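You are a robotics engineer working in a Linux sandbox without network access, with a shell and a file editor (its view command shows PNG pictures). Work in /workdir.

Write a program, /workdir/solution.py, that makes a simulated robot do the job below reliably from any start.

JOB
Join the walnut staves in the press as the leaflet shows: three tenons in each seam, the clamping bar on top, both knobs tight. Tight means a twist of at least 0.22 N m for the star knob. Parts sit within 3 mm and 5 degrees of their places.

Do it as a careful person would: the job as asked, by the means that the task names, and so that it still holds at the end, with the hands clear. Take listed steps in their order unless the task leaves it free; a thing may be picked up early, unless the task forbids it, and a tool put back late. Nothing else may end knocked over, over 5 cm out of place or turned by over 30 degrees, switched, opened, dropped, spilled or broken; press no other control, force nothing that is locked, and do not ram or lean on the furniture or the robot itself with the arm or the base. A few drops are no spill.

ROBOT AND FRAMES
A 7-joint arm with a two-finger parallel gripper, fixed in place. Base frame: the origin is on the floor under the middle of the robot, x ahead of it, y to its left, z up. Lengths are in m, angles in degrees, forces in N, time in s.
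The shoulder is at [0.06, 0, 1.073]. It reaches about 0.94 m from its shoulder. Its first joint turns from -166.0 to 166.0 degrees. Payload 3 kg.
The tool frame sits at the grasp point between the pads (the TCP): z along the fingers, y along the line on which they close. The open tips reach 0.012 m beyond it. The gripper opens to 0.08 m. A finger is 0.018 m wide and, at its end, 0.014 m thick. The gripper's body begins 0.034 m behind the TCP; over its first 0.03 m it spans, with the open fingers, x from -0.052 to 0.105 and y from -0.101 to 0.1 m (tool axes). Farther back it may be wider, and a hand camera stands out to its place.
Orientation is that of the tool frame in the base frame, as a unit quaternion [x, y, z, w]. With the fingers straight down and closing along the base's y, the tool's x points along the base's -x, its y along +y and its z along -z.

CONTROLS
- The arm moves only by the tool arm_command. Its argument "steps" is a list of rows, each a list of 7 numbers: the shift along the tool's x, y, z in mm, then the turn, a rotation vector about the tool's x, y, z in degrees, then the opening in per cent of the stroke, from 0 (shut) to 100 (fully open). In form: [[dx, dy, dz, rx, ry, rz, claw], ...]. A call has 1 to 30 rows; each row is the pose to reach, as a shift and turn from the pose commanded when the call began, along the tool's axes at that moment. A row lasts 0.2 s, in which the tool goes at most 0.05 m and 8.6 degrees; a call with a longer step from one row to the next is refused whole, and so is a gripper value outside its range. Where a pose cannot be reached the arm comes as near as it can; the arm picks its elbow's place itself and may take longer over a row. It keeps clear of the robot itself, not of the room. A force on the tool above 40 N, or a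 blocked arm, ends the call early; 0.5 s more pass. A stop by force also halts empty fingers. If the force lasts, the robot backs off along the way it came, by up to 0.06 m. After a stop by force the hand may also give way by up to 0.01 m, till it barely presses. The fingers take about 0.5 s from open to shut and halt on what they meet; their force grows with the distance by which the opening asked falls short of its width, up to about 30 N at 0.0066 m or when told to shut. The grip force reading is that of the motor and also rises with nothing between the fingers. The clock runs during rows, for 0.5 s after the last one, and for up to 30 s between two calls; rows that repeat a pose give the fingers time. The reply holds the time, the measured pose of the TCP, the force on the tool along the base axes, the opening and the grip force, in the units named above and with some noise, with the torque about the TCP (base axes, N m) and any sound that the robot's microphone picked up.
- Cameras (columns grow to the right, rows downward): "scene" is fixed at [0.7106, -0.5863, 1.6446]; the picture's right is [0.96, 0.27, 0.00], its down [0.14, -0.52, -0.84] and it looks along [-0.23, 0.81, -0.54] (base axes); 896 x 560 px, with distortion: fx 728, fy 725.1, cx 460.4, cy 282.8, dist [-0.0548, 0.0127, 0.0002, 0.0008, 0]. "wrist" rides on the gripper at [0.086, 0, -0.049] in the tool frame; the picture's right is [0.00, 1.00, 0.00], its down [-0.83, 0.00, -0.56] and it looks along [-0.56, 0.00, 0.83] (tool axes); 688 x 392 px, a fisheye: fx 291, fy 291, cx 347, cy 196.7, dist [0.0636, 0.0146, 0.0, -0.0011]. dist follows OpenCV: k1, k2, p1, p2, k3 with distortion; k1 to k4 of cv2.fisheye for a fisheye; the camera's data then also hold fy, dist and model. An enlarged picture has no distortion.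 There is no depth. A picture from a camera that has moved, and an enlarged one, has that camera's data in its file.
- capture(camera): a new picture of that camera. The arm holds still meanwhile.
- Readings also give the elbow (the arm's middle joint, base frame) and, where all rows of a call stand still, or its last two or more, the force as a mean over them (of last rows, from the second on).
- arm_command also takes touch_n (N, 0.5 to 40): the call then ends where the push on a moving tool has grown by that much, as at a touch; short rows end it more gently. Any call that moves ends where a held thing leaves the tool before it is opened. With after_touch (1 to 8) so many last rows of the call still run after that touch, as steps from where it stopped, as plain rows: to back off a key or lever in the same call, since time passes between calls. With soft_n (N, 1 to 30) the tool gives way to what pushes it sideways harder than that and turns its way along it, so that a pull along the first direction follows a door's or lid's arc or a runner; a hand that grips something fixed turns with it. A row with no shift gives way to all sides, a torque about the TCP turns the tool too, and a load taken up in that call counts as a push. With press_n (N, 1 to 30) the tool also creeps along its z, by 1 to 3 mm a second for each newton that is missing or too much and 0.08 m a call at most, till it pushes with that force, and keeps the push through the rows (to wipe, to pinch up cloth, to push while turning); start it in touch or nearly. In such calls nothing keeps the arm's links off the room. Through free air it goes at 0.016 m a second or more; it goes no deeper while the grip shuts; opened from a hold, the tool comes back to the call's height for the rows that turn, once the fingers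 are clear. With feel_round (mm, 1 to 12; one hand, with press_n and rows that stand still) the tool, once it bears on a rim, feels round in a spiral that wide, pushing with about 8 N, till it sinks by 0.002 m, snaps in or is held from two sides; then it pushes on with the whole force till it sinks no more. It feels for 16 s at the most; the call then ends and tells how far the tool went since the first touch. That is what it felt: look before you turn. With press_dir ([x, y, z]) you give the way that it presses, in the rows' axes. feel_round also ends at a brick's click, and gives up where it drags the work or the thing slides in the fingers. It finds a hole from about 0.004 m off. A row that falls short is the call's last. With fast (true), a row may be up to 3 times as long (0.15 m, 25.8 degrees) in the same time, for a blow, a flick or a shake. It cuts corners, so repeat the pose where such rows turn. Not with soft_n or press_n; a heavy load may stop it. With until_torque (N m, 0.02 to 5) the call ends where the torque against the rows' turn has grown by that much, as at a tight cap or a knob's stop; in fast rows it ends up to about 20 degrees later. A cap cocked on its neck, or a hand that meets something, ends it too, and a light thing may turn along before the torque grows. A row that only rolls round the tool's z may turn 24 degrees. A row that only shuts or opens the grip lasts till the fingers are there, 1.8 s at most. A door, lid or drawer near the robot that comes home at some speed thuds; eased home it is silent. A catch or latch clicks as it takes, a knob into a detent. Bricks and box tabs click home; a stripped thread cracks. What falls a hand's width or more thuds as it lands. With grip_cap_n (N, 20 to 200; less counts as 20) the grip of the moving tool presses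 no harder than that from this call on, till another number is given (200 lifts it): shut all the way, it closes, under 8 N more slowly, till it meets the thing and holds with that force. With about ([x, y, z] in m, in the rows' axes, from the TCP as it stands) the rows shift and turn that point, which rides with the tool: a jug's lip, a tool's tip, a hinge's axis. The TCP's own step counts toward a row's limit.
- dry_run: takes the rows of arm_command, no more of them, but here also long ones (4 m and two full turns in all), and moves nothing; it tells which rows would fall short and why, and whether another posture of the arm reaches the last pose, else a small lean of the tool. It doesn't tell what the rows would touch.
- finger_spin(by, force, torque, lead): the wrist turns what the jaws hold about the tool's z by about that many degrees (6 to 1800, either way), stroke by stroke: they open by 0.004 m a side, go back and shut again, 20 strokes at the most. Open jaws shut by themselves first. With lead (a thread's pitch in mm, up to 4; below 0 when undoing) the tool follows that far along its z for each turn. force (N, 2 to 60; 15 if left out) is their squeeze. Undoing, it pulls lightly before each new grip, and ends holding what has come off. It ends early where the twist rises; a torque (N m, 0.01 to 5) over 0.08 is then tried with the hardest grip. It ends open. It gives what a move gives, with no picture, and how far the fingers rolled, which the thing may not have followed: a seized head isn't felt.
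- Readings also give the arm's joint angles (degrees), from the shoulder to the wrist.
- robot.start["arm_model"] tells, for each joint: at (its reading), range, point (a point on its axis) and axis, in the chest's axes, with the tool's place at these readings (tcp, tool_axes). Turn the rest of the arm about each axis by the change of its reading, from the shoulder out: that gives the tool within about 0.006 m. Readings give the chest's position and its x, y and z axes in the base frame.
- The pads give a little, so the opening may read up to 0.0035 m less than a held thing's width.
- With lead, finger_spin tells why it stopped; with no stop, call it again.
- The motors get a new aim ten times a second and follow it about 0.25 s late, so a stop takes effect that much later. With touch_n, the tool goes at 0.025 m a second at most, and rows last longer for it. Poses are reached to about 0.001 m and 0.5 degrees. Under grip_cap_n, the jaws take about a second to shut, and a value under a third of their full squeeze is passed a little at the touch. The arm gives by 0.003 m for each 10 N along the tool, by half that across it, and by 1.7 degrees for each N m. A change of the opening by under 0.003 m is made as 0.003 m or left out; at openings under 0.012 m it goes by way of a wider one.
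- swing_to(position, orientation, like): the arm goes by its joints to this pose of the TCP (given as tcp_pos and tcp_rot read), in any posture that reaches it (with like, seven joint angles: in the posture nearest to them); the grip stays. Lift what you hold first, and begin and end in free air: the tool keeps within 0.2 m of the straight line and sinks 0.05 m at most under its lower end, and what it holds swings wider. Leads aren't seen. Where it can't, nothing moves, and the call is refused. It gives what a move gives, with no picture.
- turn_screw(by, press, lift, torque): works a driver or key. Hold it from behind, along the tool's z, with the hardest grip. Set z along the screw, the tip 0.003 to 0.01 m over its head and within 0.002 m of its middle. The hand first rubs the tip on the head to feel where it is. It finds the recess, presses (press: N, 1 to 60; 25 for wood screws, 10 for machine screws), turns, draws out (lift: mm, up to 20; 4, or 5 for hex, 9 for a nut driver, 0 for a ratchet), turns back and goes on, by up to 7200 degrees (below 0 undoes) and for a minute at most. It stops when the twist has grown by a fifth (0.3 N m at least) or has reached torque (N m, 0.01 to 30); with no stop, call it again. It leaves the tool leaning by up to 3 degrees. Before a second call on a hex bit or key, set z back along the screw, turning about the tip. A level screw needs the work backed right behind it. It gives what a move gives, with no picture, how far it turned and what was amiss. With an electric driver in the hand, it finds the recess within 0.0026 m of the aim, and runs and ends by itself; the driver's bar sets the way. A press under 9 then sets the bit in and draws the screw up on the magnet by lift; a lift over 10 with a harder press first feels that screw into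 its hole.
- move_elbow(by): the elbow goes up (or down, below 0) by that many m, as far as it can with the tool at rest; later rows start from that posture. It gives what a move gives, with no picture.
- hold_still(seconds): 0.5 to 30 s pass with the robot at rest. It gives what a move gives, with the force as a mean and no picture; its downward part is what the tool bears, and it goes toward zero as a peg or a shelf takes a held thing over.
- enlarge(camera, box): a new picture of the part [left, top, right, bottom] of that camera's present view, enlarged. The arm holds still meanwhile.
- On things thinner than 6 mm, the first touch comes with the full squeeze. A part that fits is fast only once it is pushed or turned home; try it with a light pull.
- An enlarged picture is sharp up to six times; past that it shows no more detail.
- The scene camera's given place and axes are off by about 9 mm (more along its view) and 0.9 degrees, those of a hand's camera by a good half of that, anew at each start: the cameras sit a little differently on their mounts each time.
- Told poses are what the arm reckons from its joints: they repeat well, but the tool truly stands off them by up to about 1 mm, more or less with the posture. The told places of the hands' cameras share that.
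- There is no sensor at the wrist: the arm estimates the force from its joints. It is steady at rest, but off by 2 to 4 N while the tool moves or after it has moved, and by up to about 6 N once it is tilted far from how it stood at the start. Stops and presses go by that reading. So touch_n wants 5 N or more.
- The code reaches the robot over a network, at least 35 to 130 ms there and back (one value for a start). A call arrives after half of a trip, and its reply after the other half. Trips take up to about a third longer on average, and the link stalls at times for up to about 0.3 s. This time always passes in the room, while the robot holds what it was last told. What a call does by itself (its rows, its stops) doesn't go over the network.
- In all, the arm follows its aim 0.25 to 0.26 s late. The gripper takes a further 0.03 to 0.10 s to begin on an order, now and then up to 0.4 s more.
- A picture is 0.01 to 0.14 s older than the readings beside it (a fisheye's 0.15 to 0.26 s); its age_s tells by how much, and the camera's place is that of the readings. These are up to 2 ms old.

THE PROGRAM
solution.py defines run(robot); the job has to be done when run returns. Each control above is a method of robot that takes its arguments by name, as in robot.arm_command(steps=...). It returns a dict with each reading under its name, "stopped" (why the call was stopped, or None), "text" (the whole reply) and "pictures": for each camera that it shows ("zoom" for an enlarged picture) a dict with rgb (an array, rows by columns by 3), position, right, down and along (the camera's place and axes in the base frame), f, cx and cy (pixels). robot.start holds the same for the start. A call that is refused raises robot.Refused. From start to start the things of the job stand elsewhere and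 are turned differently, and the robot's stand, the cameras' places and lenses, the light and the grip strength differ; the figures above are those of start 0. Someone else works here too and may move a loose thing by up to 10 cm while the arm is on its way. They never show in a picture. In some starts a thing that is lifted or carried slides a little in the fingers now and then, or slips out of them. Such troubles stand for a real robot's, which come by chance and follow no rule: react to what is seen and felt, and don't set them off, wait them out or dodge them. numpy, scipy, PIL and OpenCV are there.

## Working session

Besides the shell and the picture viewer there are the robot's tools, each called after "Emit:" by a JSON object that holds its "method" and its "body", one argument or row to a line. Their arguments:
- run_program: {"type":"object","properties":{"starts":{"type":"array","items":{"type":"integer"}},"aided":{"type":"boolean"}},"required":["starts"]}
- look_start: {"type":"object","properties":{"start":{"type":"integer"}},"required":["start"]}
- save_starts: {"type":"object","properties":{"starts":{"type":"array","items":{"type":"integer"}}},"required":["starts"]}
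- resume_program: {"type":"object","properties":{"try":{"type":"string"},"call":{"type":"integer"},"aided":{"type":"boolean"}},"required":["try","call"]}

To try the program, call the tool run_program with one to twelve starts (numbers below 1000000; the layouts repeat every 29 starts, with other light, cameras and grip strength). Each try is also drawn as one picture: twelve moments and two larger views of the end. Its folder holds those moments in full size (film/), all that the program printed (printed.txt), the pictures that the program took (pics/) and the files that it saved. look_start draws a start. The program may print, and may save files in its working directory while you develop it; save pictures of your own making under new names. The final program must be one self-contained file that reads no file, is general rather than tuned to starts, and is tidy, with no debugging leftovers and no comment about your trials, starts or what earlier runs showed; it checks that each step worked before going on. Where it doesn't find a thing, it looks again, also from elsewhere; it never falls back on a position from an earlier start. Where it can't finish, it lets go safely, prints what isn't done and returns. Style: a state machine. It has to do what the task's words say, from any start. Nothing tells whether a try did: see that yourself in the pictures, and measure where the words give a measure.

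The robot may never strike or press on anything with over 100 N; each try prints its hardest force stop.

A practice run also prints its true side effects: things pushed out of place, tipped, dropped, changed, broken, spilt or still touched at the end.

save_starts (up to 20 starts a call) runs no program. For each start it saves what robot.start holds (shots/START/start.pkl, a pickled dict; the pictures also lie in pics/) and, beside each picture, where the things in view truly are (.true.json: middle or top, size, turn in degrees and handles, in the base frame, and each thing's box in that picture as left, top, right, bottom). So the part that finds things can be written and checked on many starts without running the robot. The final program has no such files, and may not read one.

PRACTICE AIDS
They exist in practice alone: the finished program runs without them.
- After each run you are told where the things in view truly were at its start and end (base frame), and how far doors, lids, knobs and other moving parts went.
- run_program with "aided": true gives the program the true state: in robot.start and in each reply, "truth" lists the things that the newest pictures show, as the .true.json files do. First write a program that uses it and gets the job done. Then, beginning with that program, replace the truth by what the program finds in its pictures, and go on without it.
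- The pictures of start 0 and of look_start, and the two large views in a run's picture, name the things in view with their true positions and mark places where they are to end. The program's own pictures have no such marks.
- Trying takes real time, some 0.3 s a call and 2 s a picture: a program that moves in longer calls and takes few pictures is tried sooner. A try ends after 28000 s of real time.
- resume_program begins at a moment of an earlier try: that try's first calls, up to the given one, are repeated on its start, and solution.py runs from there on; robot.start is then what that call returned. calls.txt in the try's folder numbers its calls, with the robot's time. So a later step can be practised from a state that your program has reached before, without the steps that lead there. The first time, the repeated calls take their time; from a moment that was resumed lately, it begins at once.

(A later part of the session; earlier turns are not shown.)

```bash
cd /workdir; cat src/00_head.py src/10_geometry.py src/25_parts.py src/40_arm.py src/45_room.py
```

```text
"""Joins four walnut staves in the press, with three tenons in each seam, the bar and two knobs.

Every part is found by fitting its edges to enlarged pictures of the wrist camera, whose mount is
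calibrated on the press. A state machine fetches, carries, seats and checks one part after the other.
Lengths are in metres and angles in degrees; a pose is a 4 x 4 matrix.
"""
import collections
import functools
import itertools
import math

import cv2
import numpy as np
from scipy.spatial.transform import Rotation

MM = 0.001


# ---------------------------------------------------------------- poses

UP = np.array([0.0, 0.0, 1.0])


def unit(v):
    v = np.asarray(v, float)
    return v / np.maximum(np.linalg.norm(v, axis=-1, keepdims=True), 1e-12)


def wrap(degrees, period=360.0):
    return (degrees + period / 2) % period - period / 2


def shift(x=0.0, y=0.0, z=0.0):
    pose = np.eye(4)
    pose[:3, 3] = x, y, z
    return pose


def turn(x=0.0, y=0.0, z=0.0):
    """The pose turned by a rotation vector in degrees."""
    pose = np.eye(4)
    pose[:3, :3] = Rotation.from_rotvec([x, y, z], degrees=True).as_matrix()
    return pose


def inverse(pose):
    back = np.eye(4)
    back[:3, :3] = pose[:3, :3].T
    back[:3, 3] = -pose[:3, :3].T @ pose[:3, 3]
    return back


def apply(pose, points):
    return np.asarray(points, float) @ pose[:3, :3].T + pose[:3, 3]


def twist_of(pose):
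    """Shift (m) and rotation vector (degrees) of a pose, as six numbers."""
    return np.r_[pose[:3, 3], Rotation.from_matrix(pose[:3, :3]).as_rotvec(degrees=True)]


def from_twist(twist):
    return shift(*twist[:3]) @ turn(*twist[3:])


def yaw_of(pose):
    return math.degrees(math.atan2(pose[1, 0], pose[0, 0]))


def lean_of(pose):
    """The angle between a pose's z axis and straight up."""
    return math.degrees(math.acos(np.clip(pose[2, 2], -1, 1)))


def upright(x, y, z, yaw):
    return shift(x, y, z) @ turn(z=yaw)


def raised(pose, height):
    return shift(z=height) @ pose


def at_height(pose, z):
    return raised(pose, z - pose[2, 3])


FINGERS_DOWN = turn(x=180)
# ---------------------------------------------------------------- the kit's measures

TABLE = 0.740
STAVE_LENGTH, STAVE_THICKNESS, STAVE_HEIGHT = 300 * MM, 24 * MM, 56 * MM
MORTISE_PITCH, MORTISE_LENGTH, MORTISE_WIDTH = 100 * MM, 23.2 * MM, 8.2 * MM
TENON_WIDTH, TENON_THICKNESS, TENON_LENGTH, TENON_CHAMFER = 21.8 * MM, 8 * MM, 40 * MM, 1.3 * MM
TENON_OUT = 19.2 * MM
RACK_LENGTH, RACK_WIDTH, RACK_HEIGHT = 127.6 * MM, 139.6 * MM, 24 * MM
RACK_PITCH_X, RACK_PITCH_Y, RACK_TENON_TOP = 41.75 * MM, 47.7 * MM, 28 * MM
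BAR_LENGTH, BAR_WIDTH, BAR_HEIGHT, BAR_HOLE = 390 * MM, 32.1 * MM, 22 * MM, 5 * MM
PRESS_LENGTH, PRESS_WIDTH, PRESS_HEIGHT = 409.4 * MM, 100 * MM, 18 * MM
CHEEK_FROM, CHEEK_TO, CHEEK_INNER, CHEEK_OUTER, CHEEK_HEIGHT = 70 * MM, 120 * MM, 12.3 * MM, 34.35 * MM, 20.2 * MM
STOP_INNER, STOP_OUTER, STOP_SIDE, STOP_HEIGHT = 150.6 * MM, 163.6 * MM, 20 * MM, 12.1 * MM
SCREW_X, SCREW_Y, SCREW_HEAD = 187.9 * MM, 34.9 * MM, 4.05 * MM
ROD_PLACE, ROD_RADIUS, ROD_HEIGHT, ROD_TIP = 174 * MM, 3.95 * MM, 260.5 * MM, 2.95 * MM
KNOB_MEAN, KNOB_LOBE, KNOB_CHAMFER = 18.4 * MM, 2.33 * MM, 1.3 * MM
KNOB_HEIGHT, KNOB_STAR, KNOB_HOLE = 23 * MM, 13.1 * MM, 4.25 * MM
LEAFLET_WIDTH, LEAFLET_HEIGHT, LEAFLET_GRID, LEAFLET_RISE = 420 * MM, 299 * MM, 271 * MM, 60.0


def stave_shape(mortised=True):
    """The frame of every part lies in the middle of its top face, with x along it."""
    shape = Shape()
    shape.beam(STAVE_LENGTH, STAVE_THICKNESS, STAVE_HEIGHT)
    for place in (-MORTISE_PITCH, 0, MORTISE_PITCH) if mortised else ():
        shape.loop(stadium(MORTISE_LENGTH, MORTISE_WIDTH, 7, place), 0, UP, tag="mortise")
    return shape


def bar_shape():
    shape = Shape()
    shape.beam(BAR_LENGTH, BAR_WIDTH, BAR_HEIGHT, bevel=0.2 * MM)
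    for place in (-ROD_PLACE, ROD_PLACE):
        shape.loop(circle(BAR_HOLE, 20, place), 0, UP, tag="end")
    return shape


def tenon_shape():
    shape = Shape()
    radius, half, cut = TENON_THICKNESS / 2, (TENON_WIDTH - TENON_THICKNESS) / 2, TENON_CHAMFER
    for z, way in ((0, 1), (-TENON_LENGTH, -1)):
        shape.loop(stadium(TENON_WIDTH - 2 * cut, TENON_THICKNESS - 2 * cut, 9), z, way * UP, wall=way, tag="end")
        shape.loop(stadium(TENON_WIDTH, TENON_THICKNESS, 9), z - way * cut, None, wall=way, tag="end")
    for side in (1, -1):
        shape.column(side * half, 0, -TENON_LENGTH + cut, -cut, radius, 1.5 * MM, outward=(side, 0, 0))
    shape.solid((-half - 0.7 * radius, -0.7 * radius, -TENON_LENGTH), (half + 0.7 * radius, 0.7 * radius, 0), cut / 2)
    shape.solid((-half, -radius, cut - TENON_LENGTH), (half, radius, -cut))
    return shape


def rack_shape():
    shape = Shape()
    x, y = RACK_LENGTH / 2, RACK_WIDTH / 2
    shape.box((-x, -y, -RACK_HEIGHT), (x, y, 0), 3 * MM, foot=0.5, bevel=0.2 * MM)
    return shape


RACK_SLOTS = [shift(i * RACK_PITCH_X, j * RACK_PITCH_Y, RACK_TENON_TOP) for i in (-1, 0, 1) for j in (-1, 0, 1)]


def press_shape():
    """The press's frame lies in the middle of its bed, where the first stave stands."""
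    shape = Shape()
    x, y = PRESS_LENGTH / 2, PRESS_WIDTH / 2
    shape.box((-x, -y, 0.8 * MM - PRESS_HEIGHT), (x, y, 0), 4 * MM, foot=0.5, bevel=0.2 * MM)
    for end in (1, -1):
        blocks = [((STOP_INNER, -STOP_SIDE, 0), (STOP_OUTER, STOP_SIDE, STOP_HEIGHT))]
        for side in (1, -1):
            blocks.append(((CHEEK_FROM, side * CHEEK_INNER, 0), (CHEEK_TO, side * CHEEK_OUTER, CHEEK_HEIGHT)))
            shape.loop(circle(SCREW_HEAD, 12, end * SCREW_X, side * SCREW_Y), 0.3 * MM, UP)
        for block in np.array(blocks) * [end, 1, 1]:
            shape.box(block.min(axis=0), block.max(axis=0), 4 * MM, weight=0.5, tag="block")
        rod, top = end * ROD_PLACE, ROD_HEIGHT - ROD_RADIUS + ROD_TIP
        shape.column(rod, 0, 15 * MM, top - 40 * MM, ROD_RADIUS, 8 * MM, weight=0.5, tag="rod")
        shape.column(rod, 0, top - 40 * MM, top, ROD_RADIUS, 2 * MM, tag="rod")
        shape.loop(circle(ROD_TIP, 20, rod), ROD_HEIGHT, UP, tag="tip")
        shape.solid((rod - 2.8 * MM, -2.8 * MM, 0), (rod + 2.8 * MM, 2.8 * MM, top))
    is_rod = shape.solids[:, 1, 2] > ROD_HEIGHT / 2
    shape.bulk = shape.solids + np.where(is_rod, 1.5 * MM, 0.3 * MM)[:, None, None] * [[-1], [1]]
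    return shape


def leaflet_shape():
    """The leaning board with its printed grid. Its frame lies in the middle of its foot, with y up the page."""
    shape = Shape()
    x, y, rim = LEAFLET_WIDTH / 2, LEAFLET_HEIGHT, 7 * MM
    for across in (-x, x):
        shape.line((across, 0, 0), (across, y, 0), UP, UP, 5 * MM)
    for up in (0, y):
        shape.line((-x, up, 0), (x, up, 0), UP, UP, 5 * MM)
    for across in np.linspace(rim - x, x - rim, 5)[1:-1]:
        shape.line((across, rim, 0), (across, LEAFLET_GRID, 0), UP, UP, 8 * MM, weight=0.6)
    for up in np.linspace(rim, LEAFLET_GRID, 4)[1:]:
        shape.line((rim - x, up, 0), (x - rim, up, 0), UP, UP, 8 * MM, weight=0.6)
    shape.solid((-x, 0, -4 * MM), (x, y, -1 * MM))
    shape.bulk = np.array([[(-x - 3 * MM, 0, -0.12), (x + 3 * MM, y, 3 * MM)]])
    return shape


def knob_shape():
    """A lobe points along x."""
    shape = Shape()
    angle = (np.arange(72) + 0.5) * 2 * np.pi / 72
    radius = KNOB_MEAN + KNOB_LOBE * np.cos(6 * angle)
    ray = np.column_stack([np.cos(angle), np.sin(angle)])
    for z, way in ((0, 1), (-KNOB_STAR, -1)):
        shape.loop(ray * (radius - KNOB_CHAMFER)[:, None], z, way * UP, wall=way, weight=0.6)
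        shape.loop(ray * radius[:, None], z - way * KNOB_CHAMFER, None, wall=way, weight=0.6)
    shape.loop(circle(KNOB_HOLE, 24), 0, UP, weight=2.0, tag="hole")
    for x, y in ((14 * MM, 6 * MM), (11 * MM, 14 * MM)):
        shape.solid((-x, -y, -KNOB_STAR), (x, y, 0))
    shape.solid((-7 * MM, -7 * MM, -KNOB_HEIGHT), (7 * MM, 7 * MM, -KNOB_STAR))
    shape.bulk = np.array([[(*shape.point.min(axis=0)[:2], -KNOB_HEIGHT), shape.point.max(axis=0)]])
    return shape


def hand_blocks(opening):
    """Boxes in the tool frame around the hand's body and its fingers."""
    gap = opening / 2
    boxes = [((-0.022, -0.103, -0.105), (0.022, 0.103, -0.034))]
    for side in (1, -1):
        for inner, outer, front, back in ((-0.0006, 0.015, 0.012, -0.011), (0.005, 0.023, -0.009, -0.022),
                                          (0.012, 0.029, -0.020, -0.034)):
            y = sorted([side * (gap + inner), side * (gap + outer)])
            boxes.append(((-0.010, y[0], back), (0.010, y[1], front)))
    return np.array(boxes)


HAND_EXTRAS = np.array([((0.066, -0.018, -0.080), (0.112, 0.018, -0.034)),      # the camera
                        ((0.020, -0.010, -0.110), (0.080, 0.010, -0.060)),      # its stalk
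                        ((-0.052, -0.018, -0.100), (-0.020, 0.018, -0.045)),    # the box opposite
                        ((-0.030, -0.116, -0.150), (0.030, 0.116, -0.065))])    # cable and buttons
# ---------------------------------------------------------------- the arm


class Trouble(Exception):
    """A step did not work out; the state machine decides what follows."""


STRIDE, TURN_STRIDE = 0.044, 7.6


def paced(path, stride):
    """Poses along a path (a function of 0 to 1), at most a stride apart, that start and end gently."""
    shares = np.linspace(0, 1, 13)
    marks = [path(share) for share in shares]
    steps = np.array([twist_of(inverse(a) @ b) for a, b in zip(marks, marks[1:])])
    cost = np.maximum(np.linalg.norm(steps[:, :3], axis=1) / stride, np.linalg.norm(steps[:, 3:], axis=1) / TURN_STRIDE)
    spent = np.r_[0, np.cumsum(cost + 1e-6)]
    for count in itertools.count(1):
        pace = np.minimum(1, (np.minimum(np.arange(count), np.arange(count)[::-1]) + 0.8) / 2.4)
        if pace.sum() >= spent[-1]:
            return [path(share) for share in np.interp(np.cumsum(pace) / pace.sum() * spent[-1], spent, shares)]


def straight(start, goal, stride=STRIDE):
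    twist = twist_of(inverse(start) @ goal)
    return paced(lambda share: start @ from_twist(twist * share), stride)


class Chain:
    """The arm's kinematics, for postures with the elbow up. The swivel, the third joint's angle, sets it aside."""

    LIMIT_MARGIN = np.array([5, 5, 5, 0, 5, 5, 4], float)
    ELBOW_RANGE = (46.0, 173.0)
    FREE = [0, 1, 3, 4, 5, 6]

    def __init__(self, start):
        model = start["arm_model"]
        chest = shift(*start["chest position"])
        chest[:3, :3] = np.array(start["chest axes"]).T
        self.at = np.array(model["at"], float)
        self.low, self.high = np.array(model["range"], float).T + [self.LIMIT_MARGIN, -self.LIMIT_MARGIN]
        self.low[3], self.high[3] = self.ELBOW_RANGE
        self.point = apply(chest, model["point"])
        self.axis = unit(model["axis"]) @ chest[:3, :3].T
        tool = shift(*model["tcp"])
        tool[:3, :3] = Rotation.from_matrix(np.array(model["tool_axes"]).T).as_matrix()
        self.tool = chest @ tool
        self.shoulder = self.point[0]

    def place(self, joints):
        """The tool's pose, and each joint's point and axis."""
        turns = Rotation.from_rotvec(self.axis * (joints - self.at)[:, None], degrees=True).as_matrix()
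        pose, points, axes = np.eye(4), np.zeros((7, 3)), np.zeros((7, 3))
        for k in range(7):
            points[k], axes[k] = pose[:3, :3] @ self.point[k] + pose[:3, 3], pose[:3, :3] @ self.axis[k]
            link = np.eye(4)
            link[:3, :3], link[:3, 3] = turns[k], self.point[k] - turns[k] @ self.point[k]
            pose = pose @ link
        return pose @ self.tool, points, axes

    def polar(self, point):
        """A point's bearing from the shoulder, its distance from it on the level, and its height."""
        x, y = point[:2] - self.shoulder[:2]
        return np.array([math.degrees(math.atan2(y, x)), math.hypot(x, y), point[2]])

    def from_polar(self, bearing, distance, height):
        return np.array([self.shoulder[0] + distance * math.cos(math.radians(bearing)),
                         self.shoulder[1] + distance * math.sin(math.radians(bearing)), height])

    def may_reach(self, pose):
        """A quick test of the wrist's distance from the shoulder."""
        crown = pose[:3, 3] - 0.21 * pose[:3, 2] - self.shoulder
        along = crown @ pose[:3, 2]
        return math.hypot(*crown[:2]) > 0.15 and math.hypot(math.sqrt(crown @ crown - along ** 2) - 0.088, along) < 0.715

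    def solve(self, pose, swivel=0.0):
        """The joint angles for a tool pose, or None if it is out of comfortable reach."""
        roll = self.roll(pose)
        if not (self.may_reach(pose) and self.low[6] + 6 < roll < self.high[6] - 6):
            return None
        bearing, distance, _ = self.polar(pose[:3, 3] - 0.21 * pose[:3, 2])
        joints = np.array([bearing - 0.7 * swivel, 150 * (distance - 0.5), swivel, 205 - 165 * distance, 0, 55, roll])
        for _ in range(14):
            tool, points, axes = self.place(joints)
            error = np.r_[pose[:3, 3] - tool[:3, 3], 0.3 * Rotation.from_matrix(pose[:3, :3] @ tool[:3, :3].T).as_rotvec()]
            if np.linalg.norm(error) < 1 * MM:
                return joints if np.all((joints >= self.low) & (joints <= self.high)) else None
            slope = np.hstack([np.cross(axes, tool[:3, 3] - points), 0.3 * axes])[self.FREE]
            step = np.degrees(np.linalg.solve(slope @ slope.T + 1e-4 * np.eye(6), slope @ error))
            joints[self.FREE] += step * min(1.0, 25 / np.abs(step).max())
        return None

    def roll(self, pose):
        """Roughly the angle of the last joint at a tool pose."""
        return wrap(self.polar(pose[:3, 3] - 0.21 * pose[:3, 2])[0] - yaw_of(pose) + 225) - 45

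    def sweep(self, start, goal, round_shoulder=False):
        """A way on which the hand turns in the sense that its last joint allows."""
        first, last = self.polar(start[:3, 3]), self.polar(goal[:3, 3])
        estimate = last[0] - first[0] - (self.roll(goal) - self.roll(start))
        spin = estimate + wrap(yaw_of(goal) - yaw_of(start) - estimate)
        tilt = twist_of(inverse(start) @ turn(z=-spin) @ goal)[3:]

        def path(share):
            pose = turn(z=spin * share) @ start @ turn(*(tilt * share))
            pose[:3, 3] = (self.from_polar(*(first + (last - first) * share)) if round_shoulder
                           else start[:3, 3] + (goal[:3, 3] - start[:3, 3]) * share)
            return pose

        return paced(path, STRIDE)

    def limbs(self, joints):
        """Balls (x, y, z, radius) that fill the wrist, the forearm and, last, the upper arm and the base."""
        tool, points, axes = self.place(joints)
        elbow, wrist, sideways = points[3], points[5], axes[5]
        flange, crown = apply(tool, [(0, 0, -0.13), (0, 0, -0.25)])
        capsules = [(flange, crown, 0.047), ((flange + 2 * crown) / 3, wrist, 0.052),
                    (wrist, wrist + 0.085 * sideways, 0.055),
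                    (wrist + 0.08 * sideways, wrist - 0.22 * axes[4] + 0.03 * sideways, 0.045),
                    (wrist - 0.22 * axes[4], elbow, 0.065),
                    (elbow, self.shoulder, 0.11), (self.shoulder, self.shoulder - 0.33 * UP, 0.11)]
        return np.vstack([np.column_stack([np.linspace(start, end, 6), np.full(6, radius)]) for start, end, radius in capsules])


class Arm:
    """Moves the tool to poses of the base frame and keeps the newest readings."""

    FULL_OPENING = 0.08
    ROWS = 30

    def __init__(self, robot):
        self.robot = robot
        self.chain = Chain(robot.start)
        self.note(robot.start)
        self.opening, self.swivel = self.width, 0.0

    def note(self, reply):
        self.pose = shift(*reply["tcp_pos"])
        self.pose[:3, :3] = Rotation.from_quat(reply["tcp_rot"]).as_matrix()
        self.joints = np.array(reply["joint angles"], float)
        self.width = reply["width"]
        self.stopped = reply["stopped"]

    def command(self, moves, **options):
        """One call, through poses given in the tool's frame as it stands."""
        claw = 100 * min(max(self.opening / self.FULL_OPENING, 0.0), 1.0)
        rows = [[*(twist[:3] / MM), *twist[3:], claw] for twist in map(twist_of, moves)]
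        self.note(self.robot.arm_command(steps=np.round(rows, 3).tolist(), **options))

    def follow(self, poses, rest=0, **options):
        """Goes through the poses, one to a row, and rests for some rows. Tells whether it came to the end."""
        poses = [self.pose, *poses, *[poses[-1]] * rest]
        while len(poses) > 1:
            back = inverse(poses[0])
            moves = [back @ pose for pose in poses[1:self.ROWS + 1]]
            moves = list(itertools.takewhile(lambda move: np.trace(move[:3, :3]) > -0.9, moves))
            self.command(moves, **options)
            if self.stopped:
                return False
            poses = poses[len(moves):]
        return True

    def move(self, *goals, rest=0, stride=STRIDE):
        """Straight moves through free air."""
        legs = zip([self.pose, *goals], goals)
        self.run_freely([pose for start, goal in legs for pose in straight(start, goal, stride)], rest)

    def touch(self, *goals, force=8.0):
        """Slow straight moves that end at a touch. Tells how far from the last goal the tool has stayed."""
        legs = zip([self.pose, *goals], goals)
        self.follow([pose for start, goal in legs for pose in straight(start, goal, 0.005)], rest=2, touch_n=force)
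        return np.linalg.norm(self.pose[:3, 3] - goals[-1][:3, 3])

    def press(self, force, way, rows=5, **options):
        """Pushes with a force along a direction of the base frame."""
        self.command([np.eye(4)] * rows, press_n=force, press_dir=(way @ self.pose[:3, :3]).tolist(), **options)

    def roll(self, angle, **options):
        """Turns the hand about its own axis. Tells whether it came to the end."""
        angles = np.linspace(0, angle, 1 + math.ceil(abs(angle) / 23))[1:]
        return self.follow([self.pose @ turn(z=part) for part in angles], **options)

    def travel(self, route):
        """Takes a planned route, with the elbow up on its middle leg."""
        rise, across, drop, swivel = route
        if self.swivel:
            self.run_freely(rise)
            self.set_elbow(0.0)
            rise = []
        self.run_freely([*rise, *across])
        self.set_elbow(swivel)
        self.run_freely(drop, rest=3)

    def set_elbow(self, swivel):
        """Brings the elbow to where the planner reckons with it, in steps so small that the tool stays."""
        self.swivel, chain, pose = swivel, self.chain, self.pose
        joints = chain.solve(pose, swivel)
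        if joints is None or np.linalg.norm(chain.place(joints)[1][3] - chain.place(self.joints)[1][3]) < 0.025:
            return
        stray = np.linalg.norm(chain.place((joints + self.joints) / 2)[0][:3, 3] - pose[:3, 3])
        for step in np.linspace(self.joints[2], swivel, 1 + math.ceil(math.sqrt(stray / 0.005)))[1:]:
            like = chain.solve(pose, step)
            if like is not None:
                self.note(self.robot.swing_to(position=pose[:3, 3].tolist(), like=like.tolist(),
                                              orientation=Rotation.from_matrix(pose[:3, :3]).as_quat().tolist()))

    def run_freely(self, poses, rest=0):
        if not self.follow(poses, rest):
            raise Trouble(f"the arm was stopped: {self.stopped}")

    def rest(self, rows=2):
        if rows:
            self.command([np.eye(4)] * rows)

    def set_opening(self, opening, rows=2):
        self.opening = opening
        self.rest(rows)
# ---------------------------------------------------------------- keeping clear

HAND_MARGIN, LIMB_MARGIN = 3 * MM, 8 * MM
SWIVELS = (0.0, 25.0, -25.0, 50.0, -50.0)


class Blocks:
    """Boxes at any angle, made from pairs of a pose and boxes (low, high) in its frame."""

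    def __init__(self, placed):
        self.centre = np.vstack([apply(pose, boxes.mean(axis=1)) for pose, boxes in placed])
        self.half = np.vstack([(boxes[:, 1] - boxes[:, 0]) / 2 for _, boxes in placed])
        self.axes = np.vstack([np.tile(pose[:3, :3], (len(boxes), 1, 1)) for pose, boxes in placed])

    def gaps_to_points(self, points):
        """For each point, the distance to the nearest box."""
        local = np.einsum("mki,nmk->nmi", self.axes, points[:, None] - self.centre)
        return np.linalg.norm(np.maximum(np.abs(local) - self.half, 0), axis=2).min(axis=1)

    def gaps_to_boxes(self, pose, boxes):
        """For each box in the pose's frame, the gap to the nearest box along the best separating axis."""
        mine, theirs = (boxes[:, 1] - boxes[:, 0])[:, None] / 2, self.half
        turned = pose[:3, :3].T @ self.axes
        size = np.abs(turned)
        apart = apply(inverse(pose), self.centre) - boxes.mean(axis=1)[:, None]
        my_faces = np.abs(apart) - mine - np.einsum("mij,mj->mi", size, theirs)
        their_faces = np.abs(np.einsum("nmi,mij->nmj", apart, turned)) - theirs - np.einsum("ni,mij->nmj", mine[:, 0], size)
        one, two = [1, 2, 0], [2, 0, 1]
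        edges = (np.abs(apart[..., two, None] * turned[:, one] - apart[..., one, None] * turned[:, two])
                 - mine[..., one, None] * size[:, two] - mine[..., two, None] * size[:, one]
                 - theirs[:, None, one] * size[..., two] - theirs[:, None, two] * size[..., one])
        length = np.sqrt(np.maximum(1 - turned ** 2, 0))
        edges = np.where(length > 0.05, edges / np.maximum(length, 0.05), -1.0)
        return np.maximum(np.maximum(my_faces, their_faces).max(axis=2), edges.max(axis=(2, 3))).min(axis=1)


class Room:
    """Tells whether the arm, with what it holds, keeps clear of some bodies."""

    def __init__(self, chain, bodies):
        self.chain = chain
        self.blocks = Blocks([(body.pose, body.shape.bulk) for body in bodies])

    def hand_gap(self, tool, opening):
        """The room that is left round the hand; the fingers need less of it than its body."""
        gaps = self.blocks.gaps_to_boxes(tool, np.vstack([hand_blocks(opening), HAND_EXTRAS]))
        return min(gaps[0] - HAND_MARGIN, gaps[1:-len(HAND_EXTRAS)].min(), gaps[-len(HAND_EXTRAS):].min() - HAND_MARGIN)

    def body_gap(self, pose, shape):
        return self.blocks.gaps_to_boxes(pose, shape.bulk).min()

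    def limb_gap(self, tool, swivel):
        """The room that is left round the wrist and the forearm; negative for a pose out of reach."""
        joints = self.chain.solve(tool, swivel)
        if joints is None:
            return -1.0
        balls = self.chain.limbs(joints)[:-12]
        return (self.blocks.gaps_to_points(balls[:, :3]) - balls[:, 3]).min() - LIMB_MARGIN

    def swivel_for(self, tools, opening, load=None, gap=0.5 * MM, swivels=SWIVELS):
        """A swivel with which all the tool poses are in reach and leave the gap (one, or one for each); else None."""
        tests = list(zip(tools, np.broadcast_to(gap, len(tools))))
        if (all(self.hand_gap(tool, opening) >= gap for tool, gap in tests)
                and (load is None or all(self.body_gap(tool @ load.pose, load.shape) >= gap for tool, gap in tests))):
            for swivel in swivels:
                if all(self.limb_gap(tool, swivel) >= min(gap, 5 * MM) for tool, gap in tests):
                    return swivel
        return None

    def admits(self, tools, opening, load=None, gap=0.5 * MM, swivel=0.0):
        return self.swivel_for(tools, opening, load, gap, (swivel,)) is not None
```

```bash
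cd /workdir; cat src/60_bench.py src/70_plan.py
```

```text
# ---------------------------------------------------------------- the bench and what is on it


class Kind:
    """A sort of part: its shape, size, colour, and the turn about its upright after which it looks the same."""

    def __init__(self, name, shape, size, material, period=180.0):
        self.name, self.shape, self.material, self.period = name, shape, material, period
        self.length, self.width, self.height = size


STAVE_SIZE = (STAVE_LENGTH, STAVE_THICKNESS, STAVE_HEIGHT)
FIRST_STAVE = Kind("first outer stave", stave_shape(), STAVE_SIZE, walnut)
INNER_STAVE = Kind("inner stave", stave_shape(), STAVE_SIZE, walnut)
LAST_STAVE = Kind("last outer stave", stave_shape(mortised=False), STAVE_SIZE, walnut)
MORTISED_STAVE = Kind("stave with mortises", stave_shape(), STAVE_SIZE, walnut)
TENON = Kind("tenon", tenon_shape(), (TENON_WIDTH, TENON_THICKNESS, TENON_LENGTH), walnut)
BAR = Kind("bar", bar_shape(), (BAR_LENGTH, BAR_WIDTH, BAR_HEIGHT), maple)
KNOB = Kind("knob", knob_shape(), (34 * MM, 34 * MM, KNOB_HEIGHT), orange, 60.0)
RACK = Kind("rack", rack_shape(), (RACK_LENGTH, RACK_WIDTH, RACK_HEIGHT), maple)
STAVES = (FIRST_STAVE, INNER_STAVE, LAST_STAVE, MORTISED_STAVE)

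# The bench and its surroundings in the press's frame, whose y points away from the robot.
BENCH_LOW, BENCH_HIGH = np.array([-0.6, -0.25]), np.array([0.6, 0.385])
SURROUNDINGS = np.array([((-1.5, -0.27, -0.5), (0.62, 0.6, -PRESS_HEIGHT)),    # the top
                         ((-1.5, -0.27, -0.5), (-0.68, 0.6, 0.05)),            # things on the next bench
                         ((-1.5, 0.35, -0.5), (1.5, 0.6, 1.5)),                # the wall and the window
                         ((0.65, -0.03, -0.5), (1.2, 0.6, 1.0))])              # the extractor
LEAFLET_LINE = shift(0, 0.165, -PRESS_HEIGHT) @ turn(x=LEAFLET_RISE)


class Part(Body):
    def __init__(self, kind, pose):
        super().__init__(kind.shape, pose)
        self.kind = kind

    def become(self, kind):
        self.kind, self.shape = kind, kind.shape

    def middle(self):
        return self.pose @ shift(z=-self.kind.height / 2)

    def outline(self, margin=0.0):
        return box_points(self.middle(), np.array([self.kind.length, self.kind.width, self.kind.height]) / 2 + margin)


def obstacle(pose, boxes):
    """A body that is only kept clear of."""
    shape = Shape()
    shape.bulk = np.array(boxes)
    return Body(shape, pose)


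STANDING = (20 * MM, 20 * MM, 0.4 * MM, 0.08, 0.08, 10.0)


def fit_standing(part, views, others, doubt=4 * MM, tolerance=0.6 * MM):
    """Fits a part that stands on a level surface to the views; tells how well it then agrees with them."""
    turning = min(math.degrees(doubt / part.shape.radius), part.kind.period / 4)
    search(part, views, (doubt, doubt, 0, 0, 0, turning), others)
    if part.kind.length > 4 * part.kind.width:
        refine({part: (part.pose.copy(), STANDING)}, views, others, reaches=(2 * MM,))
        search(part, views, (3 * doubt, 0, 0, 0, 0, 0), others)
    refine({part: (part.pose.copy(), STANDING)}, views, others)
    return quality_of(part, views, others, tolerance)


def quality_of(part, views, others, tolerance=0.6 * MM):
    """How well the views confirm a part's pose, from 0 to 1. Its ends have to be confirmed as well."""
    share, count = agreement(part, views, others, tolerance=tolerance)
    end_share, end_count = agreement(part, views, others, "end", 1.5 * tolerance)
    return min(share * min(1.0, count / (0.15 * len(part.shape.point))), end_share + 0.2 if end_count > 3 else 1.0)


def find_parts(kind, count, views, frame, half, known):
    """Up to count parts of a kind that stand on the bench within half of the frame, the clearest first."""
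    top = TABLE + kind.height
    plan = Plan(views, kind.material, frame, half, (top - 0.5 * kind.height, top))
    for body in known:
        plan.blank(body)
    found = []
    for _ in range(count):
        trials = []
        for pose in plan.rectangles(kind.length, kind.width, 4, kind.period):
            part = Part(kind, pose)
            quality = fit_standing(part, views, [*known, *found], tolerance=1 * MM)
            trials.append((1.0 if kind is KNOB else quality, part))
            if trials[-1][0] > 0.85:
                break
        quality, part = max(trials, key=lambda trial: trial[0], default=(0, None))
        if quality < 0.55:
            break
        found.append(part)
        plan.blank(part)
    return found


def brightness(view, points):
    return sample(view.contrast_image(0.7), view.pixels(points))[..., 0]


def mortise_darkness(stave, views, others):
    """How much darker than the wood a stave's top is at the places of mortises (as a logarithm)."""
    places = MORTISE_PITCH * np.arange(-1, 2)[:, None] + np.array([0, 4, -4, 25, -25]) * MM
    points = apply(stave.pose, places[..., None] * [1, 0, 0])
    steps = []
    for view in views:
        light = brightness(view, points)
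        seen = view.sees(points.reshape(-1, 3) + 1 * MM * UP, others).reshape(places.shape).all(axis=1)
        steps += list((light[:, 3:].mean(axis=1) - light[:, :3].mean(axis=1))[seen])
    return float(np.median(steps)) if steps else math.nan


def tick_points(stave, lower):
    """Sample points across the places of a stave's six upper or lower chalk ticks: tick, height, offset."""
    side, place, height, offset = np.meshgrid((1, -1), (-1, 0, 1), np.linspace(3, 10, 8), np.linspace(-4, 4, 41), indexing="ij")
    points = np.stack([place * MORTISE_PITCH + offset * MM, side * STAVE_THICKNESS / 2,
                       height * MM - STAVE_HEIGHT if lower else -height * MM], axis=-1)
    return apply(stave.pose, points.reshape(6, 8, 41, 3))


def tick_ratios(stave, view, others):
    """For each upper chalk tick that the view shows clearly, how the tick below it compares."""
    ratios = []
    for pair in zip(tick_points(stave, False), tick_points(stave, True)):
        if all(view.sees(points[::7, ::20].reshape(-1, 3), [stave, *others]).all() for points in pair):
            profiles = [brightness(view, points).mean(axis=0) for points in pair]
            upper, lower = (np.max(profile[12:29] - (profile[4:21] + profile[20:37]) / 2) for profile in profiles)
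            if upper > 0.05:
                ratios.append(lower / upper)
    return ratios


def job_steps():
    """The parts in the leaflet's order, each with its place in the press's frame."""
    steps = []
    for level, kind in enumerate((FIRST_STAVE, INNER_STAVE, INNER_STAVE, LAST_STAVE), 1):
        top = level * STAVE_HEIGHT
        steps.append((kind, shift(z=top)))
        if kind is not LAST_STAVE:
            steps += [(TENON, shift(place * MORTISE_PITCH, 0, top + TENON_OUT)) for place in (-1, 0, 1)]
    steps.append((BAR, shift(z=top + BAR_HEIGHT)))
    return steps + [(KNOB, shift(end * ROD_PLACE, 0, ROD_HEIGHT + KNOB_HEIGHT - KNOB_CATCH)) for end in (-1, 1)]


KNOB_CATCH = 7.5 * MM
STEPS = job_steps()
BAR_STEP = len(STEPS) - 3


class Bench:
    """What is known of the things on the bench. The built parts are in the order of the steps."""

    def __init__(self, press, shoulder):
        self.press = press
        self.leaflet = None
        self.back = obstacle(press.pose @ LEAFLET_LINE, [((-0.6, 0, -0.12), (0.6, LEAFLET_HEIGHT, 0.015))])
        self.surroundings = obstacle(press.pose, SURROUNDINGS)
        self.robot = obstacle(shift(*shoulder), [((-0.2, -0.13, -0.6), (0.11, 0.13, 0.12))])
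        self.rack = self.held = None
        self.loose, self.built = [], []

    def things(self, *without):
        things = [self.press, self.leaflet, self.rack, *self.loose, *self.built]
        return [thing for thing in things if thing is not None and thing not in without]

    def obstacles(self, *without):
        """All that the arm has to keep clear of; while the leaflet is not found, it may be anywhere along the back."""
        fixed = [self.surroundings, self.robot] + ([] if self.leaflet else [self.back])
        return [thing for thing in fixed if thing not in without] + self.things(*without)

    def in_view(self, *without):
        """All that may hide something from a camera."""
        return self.things(*without) + [part for part in [self.held] if part not in (None, *without)]

    def missing(self):
        """The parts that are still needed, and neither on the bench nor in the hand."""
        needed = collections.Counter(kind for kind, _ in STEPS[len(self.built):])
        return needed - collections.Counter(part.kind for part in (*self.loose, self.held) if part)

    def in_rack(self, part):
        return (part.kind is TENON and self.rack is not None and lean_of(part.pose) < 10
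                and min(np.linalg.norm((self.rack.pose @ slot - part.pose)[:3, 3]) for slot in RACK_SLOTS) < 0.012)

    def forget(self, part):
        """Strikes off a thing that is not where it was; the rack goes with its tenons."""
        gone = [other for other in self.loose if other is part or part is self.rack and self.in_rack(other)]
        self.loose = [other for other in self.loose if other not in gone]
        if part is self.rack:
            self.rack = None

    def take(self, part, tool):
        self.loose.remove(part)
        self.held, part.held, part.pose = part, True, inverse(tool) @ part.pose

    def put(self, tool, among):
        """The held part comes to stand upright where it is, among the loose or the built parts."""
        part, pose = self.held, tool @ self.held.pose
        height = pose[2, 3] if among is self.built else TABLE + part.kind.height
        self.held, part.held, part.pose = None, False, upright(*pose[:2, 3], height, yaw_of(pose))
        among.append(part)

    def local(self, pose):
        return inverse(self.press.pose) @ pose

    def support(self):
        """The newest stave, with the place that it should have."""
        staves = [(part, place) for part, (kind, place) in zip(self.built, STEPS) if kind in STAVES]
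        return staves[-1] if staves else (self.press, np.eye(4))

    def turns(self):
        """The steps that are still to do, by the kind of part that they take."""
        turns = {}
        for step in range(len(self.built), len(STEPS)):
            turns.setdefault(STEPS[step][0], []).append(step)
        return turns

    def foreseen(self, step, *without):
        """The obstacles that there will be when a step is due."""
        turns = self.turns()
        gone = [part for part in self.loose if turns.get(part.kind, [step])[-1] < step]
        coming = [Part(kind, self.press.pose @ place) for kind, place in STEPS[len(self.built):step]]
        return self.obstacles(*gone, *without) + coming

    def on_top(self, part, margin):
        """Whether a part lies wholly on the bench top, that far from its edges."""
        corners = apply(inverse(self.press.pose), part.outline())[:, :2]
        return bool(np.all((corners > BENCH_LOW + margin) & (corners < BENCH_HIGH - margin)))
# ---------------------------------------------------------------- choosing grips, places and routes

GRIP_WIDTH = {**dict.fromkeys(STAVES, STAVE_THICKNESS), TENON: TENON_THICKNESS, BAR: BAR_WIDTH, KNOB: 37.2 * MM}
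GRIP_DEPTHS = {**dict.fromkeys(STAVES, (0.016, 0.008, 0.002)), TENON: (0.004, 0.001), BAR: (0.007, 0.002, -0.004, -0.008),
               KNOB: (0.004, -0.001)}
LOOK_HEIGHT = {**dict.fromkeys(STAVES, 0.09), TENON: 0.055, BAR: 0.11, KNOB: 0.055}
SEAT_DEPTH = {FIRST_STAVE: CHEEK_HEIGHT, INNER_STAVE: TENON_OUT, LAST_STAVE: TENON_OUT, TENON: TENON_LENGTH - TENON_OUT,
              BAR: ROD_HEIGHT - 4 * STAVE_HEIGHT, KNOB: KNOB_CATCH}
HOVER, SLIDE_LIFT = 8 * MM, 2 * MM
KNOB_START_ROLL = -170.0
KNOB_CLEAR = 0.052
DETOUR_COST = 2.2


class Grip:
    """A way to hold a part: the tool's pose in the part's frame, and a cost that grows with the risk.

    The hand may come in leaning about the part's length; the part then rights itself between the pads.
    A grip that is not firm only serves to slide the part over the bench.
    """

    def __init__(self, kind, offset, depth, yaw, pitch, lean, play):
        self.hold = shift(offset, 0, -depth) @ turn(z=yaw) @ FINGERS_DOWN @ turn(y=pitch)
        self.lean = turn(x=lean)
        askew = abs(wrap(yaw, kind.period))
        self.width = GRIP_WIDTH[kind] + 4.3 * MM * math.sin(math.radians(3 * askew))
        self.opening = self.width + 2 * play + 0.026 * math.tan(math.radians(abs(lean)))
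        self.firm = abs(offset) < 0.08 and depth > -0.005
        self.cost = (abs(offset) / 0.036 + abs(pitch) / 7 + abs(lean) / (2 if kind is TENON else 5) + 1.2 * (askew > 0)
                     + (GRIP_DEPTHS[kind][0] - depth) / 0.006 + (play < 0.005) + 3 * (not self.firm))

    def on(self, pose):
        return pose @ self.hold @ self.lean


@functools.cache
def grips_for(kind):
    """All grips on a kind of part, the best first."""
    along = () if kind in (TENON, KNOB) else (0.018, 0.036, 0.054, 0.072, 0.11, kind.length / 2 - 0.009)
    leans = (3, 6, 9, 12) if kind is TENON else (7, 13, 20, 27, 35)
    offsets, leans = ([0, *(side * value for value in values for side in (1, -1))] for values in (along, leans))
    choices = itertools.product(offsets, GRIP_DEPTHS[kind], range(0, 360, 15 if kind is KNOB else 180),
                                (0, 12, 22, 32, -8), leans, (0.007, 0.003))
    grips = [Grip(kind, *choice) for choice in choices if choice[1] > -0.005 or not choice[4]]
    part = Blocks([(np.eye(4), kind.shape.bulk)])
    hand = np.vstack([hand_blocks(0)[:1], HAND_EXTRAS])
    return sorted((grip for grip in grips if part.gaps_to_boxes(grip.hold, hand).min() > 2 * HAND_MARGIN),
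                  key=lambda grip: grip.cost)


class Errand:
    """A part, the grip and swivel with which it is taken, and the pose and swivel with which it is set down.

    It goes to its seat in the press, or is carried or slid to a better place on the bench.
    """

    def __init__(self, part, take, goal, goal_swivel, way):
        self.part, self.goal, self.goal_swivel, self.way = part, goal, goal_swivel, way
        self.grip, self.swivel = take


SEAT, CARRY, SLIDE = "seat", "carry", "slide"


def column_over(tool, height):
    return [raised(tool, rise) for rise in np.linspace(0, height, 4)]


class Planner:
    def __init__(self, chain, bench):
        self.chain, self.bench = chain, bench

    def next_errand(self):
        """The step that is due, unless a part should first be moved to where the hand can get at it."""
        bench = self.bench
        for kind, steps in sorted(bench.turns().items(), key=lambda item: -item[1][0]):
            parts = [part for part in bench.loose if part.kind is kind and kind is not TENON]
            for part, step in zip(sorted(parts, key=lambda part: -self.cost(part, steps[-1])), steps):
                errand = self.shift_aside(part, step, self.cost(part, step) - DETOUR_COST)
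                if errand:
                    return errand
        step = len(bench.built)
        kind = STEPS[step][0]
        errands = list(filter(None, (self.fetch(part, step) for part in bench.loose if part.kind is kind)))
        last = bench.turns()[kind][-1]
        return min(errands, key=lambda errand: errand.grip.cost - 0.9 * min(self.cost(errand.part, last), 30), default=None)

    def cost(self, part, step, pose=None, limit=math.inf):
        errand = self.fetch(part, step, pose, limit)
        return errand.grip.cost if errand else math.inf

    def takes(self, obstacles, kind, pose, grips, gap=0.5 * MM):
        """Those of the grips with which a part at a pose can be reached and lifted, each with a swivel."""
        room = Room(self.chain, obstacles)
        beside = Room(self.chain, [body for body in obstacles if body not in (self.bench.surroundings, self.bench.rack)])
        for grip in grips:
            tool = grip.on(pose)
            if self.chain.may_reach(tool):
                swivel = room.swivel_for(column_over(tool, LOOK_HEIGHT[kind]), grip.opening, gap=gap)
                if swivel is not None and beside.body_gap(tool @ inverse(grip.hold), kind.shape) > -2 * MM:
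                    yield grip, swivel

    def still_takes(self, errand):
        """Whether an errand's grip still has room, now that its part has been measured from close by."""
        part, grip = errand.part, errand.grip
        room = Room(self.chain, self.bench.obstacles(part))
        return room.admits(column_over(grip.on(part.pose), 0.05), grip.opening, gap=-1 * MM, swivel=errand.swivel)

    def spin_grip(self, knob):
        """The tool pose and the swivel for a grip across the lobes of a knob on its rod, with room to roll both ways."""
        room = Room(self.chain, self.bench.obstacles(knob))
        tools = [upright(*knob.pose[:3, 3], yaw_of(knob.pose) + yaw) @ grips_for(KNOB)[0].hold for yaw in range(0, 360, 60)]
        tool = min(tools, key=lambda tool: abs(self.chain.roll(tool) + 75))
        return tool, room.swivel_for([tool], KNOB_CLEAR) or 0.0

    def seat_for(self, room, step, hold, width, near, gap=2 * MM):
        """A seat and a swivel for a part that is held in the given way; of several, the one with the least turning."""
        kind, place = STEPS[step]
        if kind is KNOB and lean_of(hold @ FINGERS_DOWN) > 4:
            return None
        wanted = KNOB_START_ROLL if kind is KNOB else self.chain.roll(near)
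        seats = [self.bench.press.pose @ place @ turn(z=yaw) for yaw in range(0, 360, 30 if kind is KNOB else 180)]
        for seat in sorted(seats, key=lambda seat: abs(self.chain.roll(seat @ hold) - wanted)):
            swivel = room.swivel_for(column_over(seat @ hold, SEAT_DEPTH[kind] + HOVER), width + 0.014, gap=gap)
            if swivel is not None:
                return seat, swivel
        return None

    def fetch(self, part, step, pose=None, limit=math.inf):
        """The best way to bring a part to its seat when a step is due, or None. A new pose must leave more room."""
        gap, pose = (0.5 * MM, part.pose) if pose is None else (3 * MM, pose)
        obstacles = self.bench.foreseen(step, part)
        room, seats = Room(self.chain, obstacles), {}
        grips = (grip for grip in grips_for(part.kind) if grip.firm and grip.cost < limit)
        for grip, swivel in self.takes(obstacles, part.kind, pose, grips, gap):
            key = grip.hold.tobytes()
            if key not in seats:
                seats[key] = self.seat_for(room, step, grip.hold, grip.width, grip.on(pose))
            if seats[key]:
                return Errand(part, (grip, swivel), *seats[key], SEAT)
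        return None

    def free_places(self, part):
        """Free places on the bench, the nearest first, each with whether it is a mere shift."""
        bench, here = self.bench, upright(*part.pose[:2, 3], TABLE + part.kind.height, yaw_of(part.pose))
        places = [(far, bench.press.pose @ turn(z=way) @ shift(far) @ turn(z=-way) @ bench.local(here), True)
                  for far in np.arange(0.02, 0.15, 0.02) for way in range(0, 360, 30)]
        for x, y, yaw in itertools.product(np.arange(-0.52, 0.53, 0.04), np.arange(-0.2, 0.2, 0.03), (0, 90)):
            pose = at_height(bench.press.pose @ upright(x, y, 0, yaw), here[2, 3])
            places.append((0.15 + np.linalg.norm(pose[:3, 3] - here[:3, 3]), pose, False))
        room = Room(self.chain, bench.obstacles(part, bench.surroundings))
        return [(pose, shifted) for _, pose, shifted in sorted(places, key=lambda place: place[0])
                if bench.on_top(Part(part.kind, pose), 0.015) and room.body_gap(pose, part.shape) > 0.01]

    def shift_aside(self, part, step, budget):
        """A way to move a part to where it can be fetched when its step is due, or at least gripped firmly.

        Both grips together have to cost less than the budget.
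        """
        obstacles = self.bench.obstacles(part)
        grips = (grip for grip in grips_for(part.kind) if grip.cost < budget)
        takes = list(itertools.islice(self.takes(obstacles, part.kind, part.pose, grips), 30))
        if not takes:
            return None
        takes = [take for take in takes if take[0].cost < takes[0][0].cost + 3]
        budget -= takes[0][0].cost
        room, can_carry = Room(self.chain, obstacles), any(grip.firm for grip, _ in takes)
        places = [(pose, shifted) for pose, shifted in self.free_places(part) if shifted or can_carry]
        tests = [lambda pose, limit=limit: self.fetch(part, step, pose, min(limit, budget)) for limit in (1.1, 2.6, 5)]
        if not can_carry and budget == math.inf:
            firm = [grip for grip in grips_for(part.kind) if grip.firm and grip.cost < 8]
            tests.append(lambda pose: next(self.takes(obstacles, part.kind, pose, firm), None))
        for test, (pose, shifted) in itertools.product(tests, places):
            errands = (self.move_to(room, part, take, pose @ turn(z=yaw), shifted and not yaw)
                       for take in takes for yaw in np.arange(0, 360, part.kind.period))
            errand = test(pose) and next(filter(None, errands), None)
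            if errand:
                return errand
        return None

    def move_to(self, room, part, take, pose, shifted):
        """The errand that slides or carries a part to a pose, if there is room for it."""
        grip, swivel = take
        column = column_over(pose @ grip.hold, LOOK_HEIGHT[part.kind])
        if shifted and not grip.firm and room.admits(column, grip.opening, swivel=swivel):
            way = straight(raised(grip.on(part.pose), SLIDE_LIFT), raised(column[0], SLIDE_LIFT), 0.015)
            beside = Room(self.chain, self.bench.obstacles(part, self.bench.surroundings))
            least = min(beside.body_gap(part.pose, part.shape), 3 * MM) - 1 * MM
            if (room.admits(way, grip.width, swivel=swivel)
                    and all(beside.body_gap(tool @ inverse(grip.hold), part.shape) > least for tool in way)):
                return Errand(part, take, pose, swivel, SLIDE)
        goal_swivel = room.swivel_for(column, grip.opening) if grip.firm else None
        return None if goal_swivel is None else Errand(part, take, pose, goal_swivel, CARRY)

    def destination(self, errand, near):
        """Brings an errand's goal into line with how its part truly lies in the hand."""
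        part, width = errand.part, errand.grip.width
        room, hold = Room(self.chain, self.bench.obstacles()), inverse(part.pose)
        seat = errand.way == SEAT and self.seat_for(room, len(self.bench.built), hold, width, near, gap=0.0)
        if seat:
            errand.goal, errand.goal_swivel = seat
            return
        planned = [errand.goal] if errand.way == CARRY else []
        others = (pose @ turn(z=yaw) for pose, _ in self.free_places(Part(part.kind, near @ part.pose))
                  for yaw in np.arange(0, 360, part.kind.period))
        for pose in itertools.chain(planned, others):
            swivel = room.swivel_for(column_over(pose @ hold, LOOK_HEIGHT[part.kind]), width + 0.014, gap=-0.5 * MM)
            if swivel is not None:
                errand.goal, errand.goal_swivel, errand.way = pose, swivel, CARRY
                return
        raise Trouble(f"there is no place for the {part.kind.name}")

    def route(self, arm, goal, swivel=0.0):
        """Three legs to a goal in free air: up, round the front of the press or over it, and down."""
        room, load = Room(self.chain, self.bench.obstacles()), self.bench.held
        start, swivels, opening = arm.pose, (arm.swivel, swivel), max(arm.opening, arm.width)
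        hang = 0.03 if load is None else max(tool[2, 3] - apply(tool, load.outline())[:, 2].min() for tool in (start, goal))
        rod_top = self.bench.press.pose[2, 3] + ROD_HEIGHT
        lowest = max(min(start[2, 3], goal[2, 3]), rod_top - 0.125)
        over_all = max(start[2, 3], goal[2, 3], rod_top + KNOB_HEIGHT + 0.015 + hang)
        for need in (0.012, 0.004):
            for level in np.linspace(lowest, over_all, 1 + math.ceil((over_all - lowest) / 0.06)):
                ends = [self.hub(room, pose, level, swivel, opening, load) for pose, swivel in zip((start, goal), swivels)]
                for front in () if any(end is None for end in ends) else (None, -0.135, -0.17, -0.21):
                    across = self.across(*ends, front)
                    spare = [min(np.linalg.norm(pose[:2, 3] - end[:2, 3]) for end in ends) for pose in across]
                    if room.admits(across, opening, load, gap=np.minimum(0.15 * np.array(spare), need) - 1 * MM):
                        return straight(start, ends[0]), across, straight(ends[1], goal), swivel
        raise Trouble("there is no free way for the hand")

    def hub(self, room, pose, level, swivel, opening, load):
        """The place at a level or higher, above a pose or near that, which can be reached from it in a straight line."""
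        bearing, distance, height = self.chain.polar(pose[:3, 3])
        least = min(0.0, room.hand_gap(pose, opening), room.limb_gap(pose, swivel),
                    0.0 if load is None else room.body_gap(pose @ load.pose, load.shape)) - 1 * MM
        hub = pose.copy()
        for nearer in sorted(np.arange(-0.1, 0.25, 0.02), key=abs):
            hub[:3, 3] = self.chain.from_polar(bearing, distance - nearer, max(level, height))
            if (room.admits([hub], opening, load, gap=least)
                    and room.admits(straight(pose, hub), opening, load, gap=least, swivel=swivel)):
                return hub
        return None

    def across(self, start, goal, front):
        """A way, straight or through a lane that far in front of the press."""
        stops = [start, goal]
        if front is not None:
            away = self.bench.press.pose[:3, 1]
            stops[1:1] = [shift(*(away * min(front - self.bench.local(pose)[1, 3], 0))) @ pose for pose in stops]
        return [pose for first, last in zip(stops, stops[1:]) for pose in self.chain.sweep(first, last)]
```

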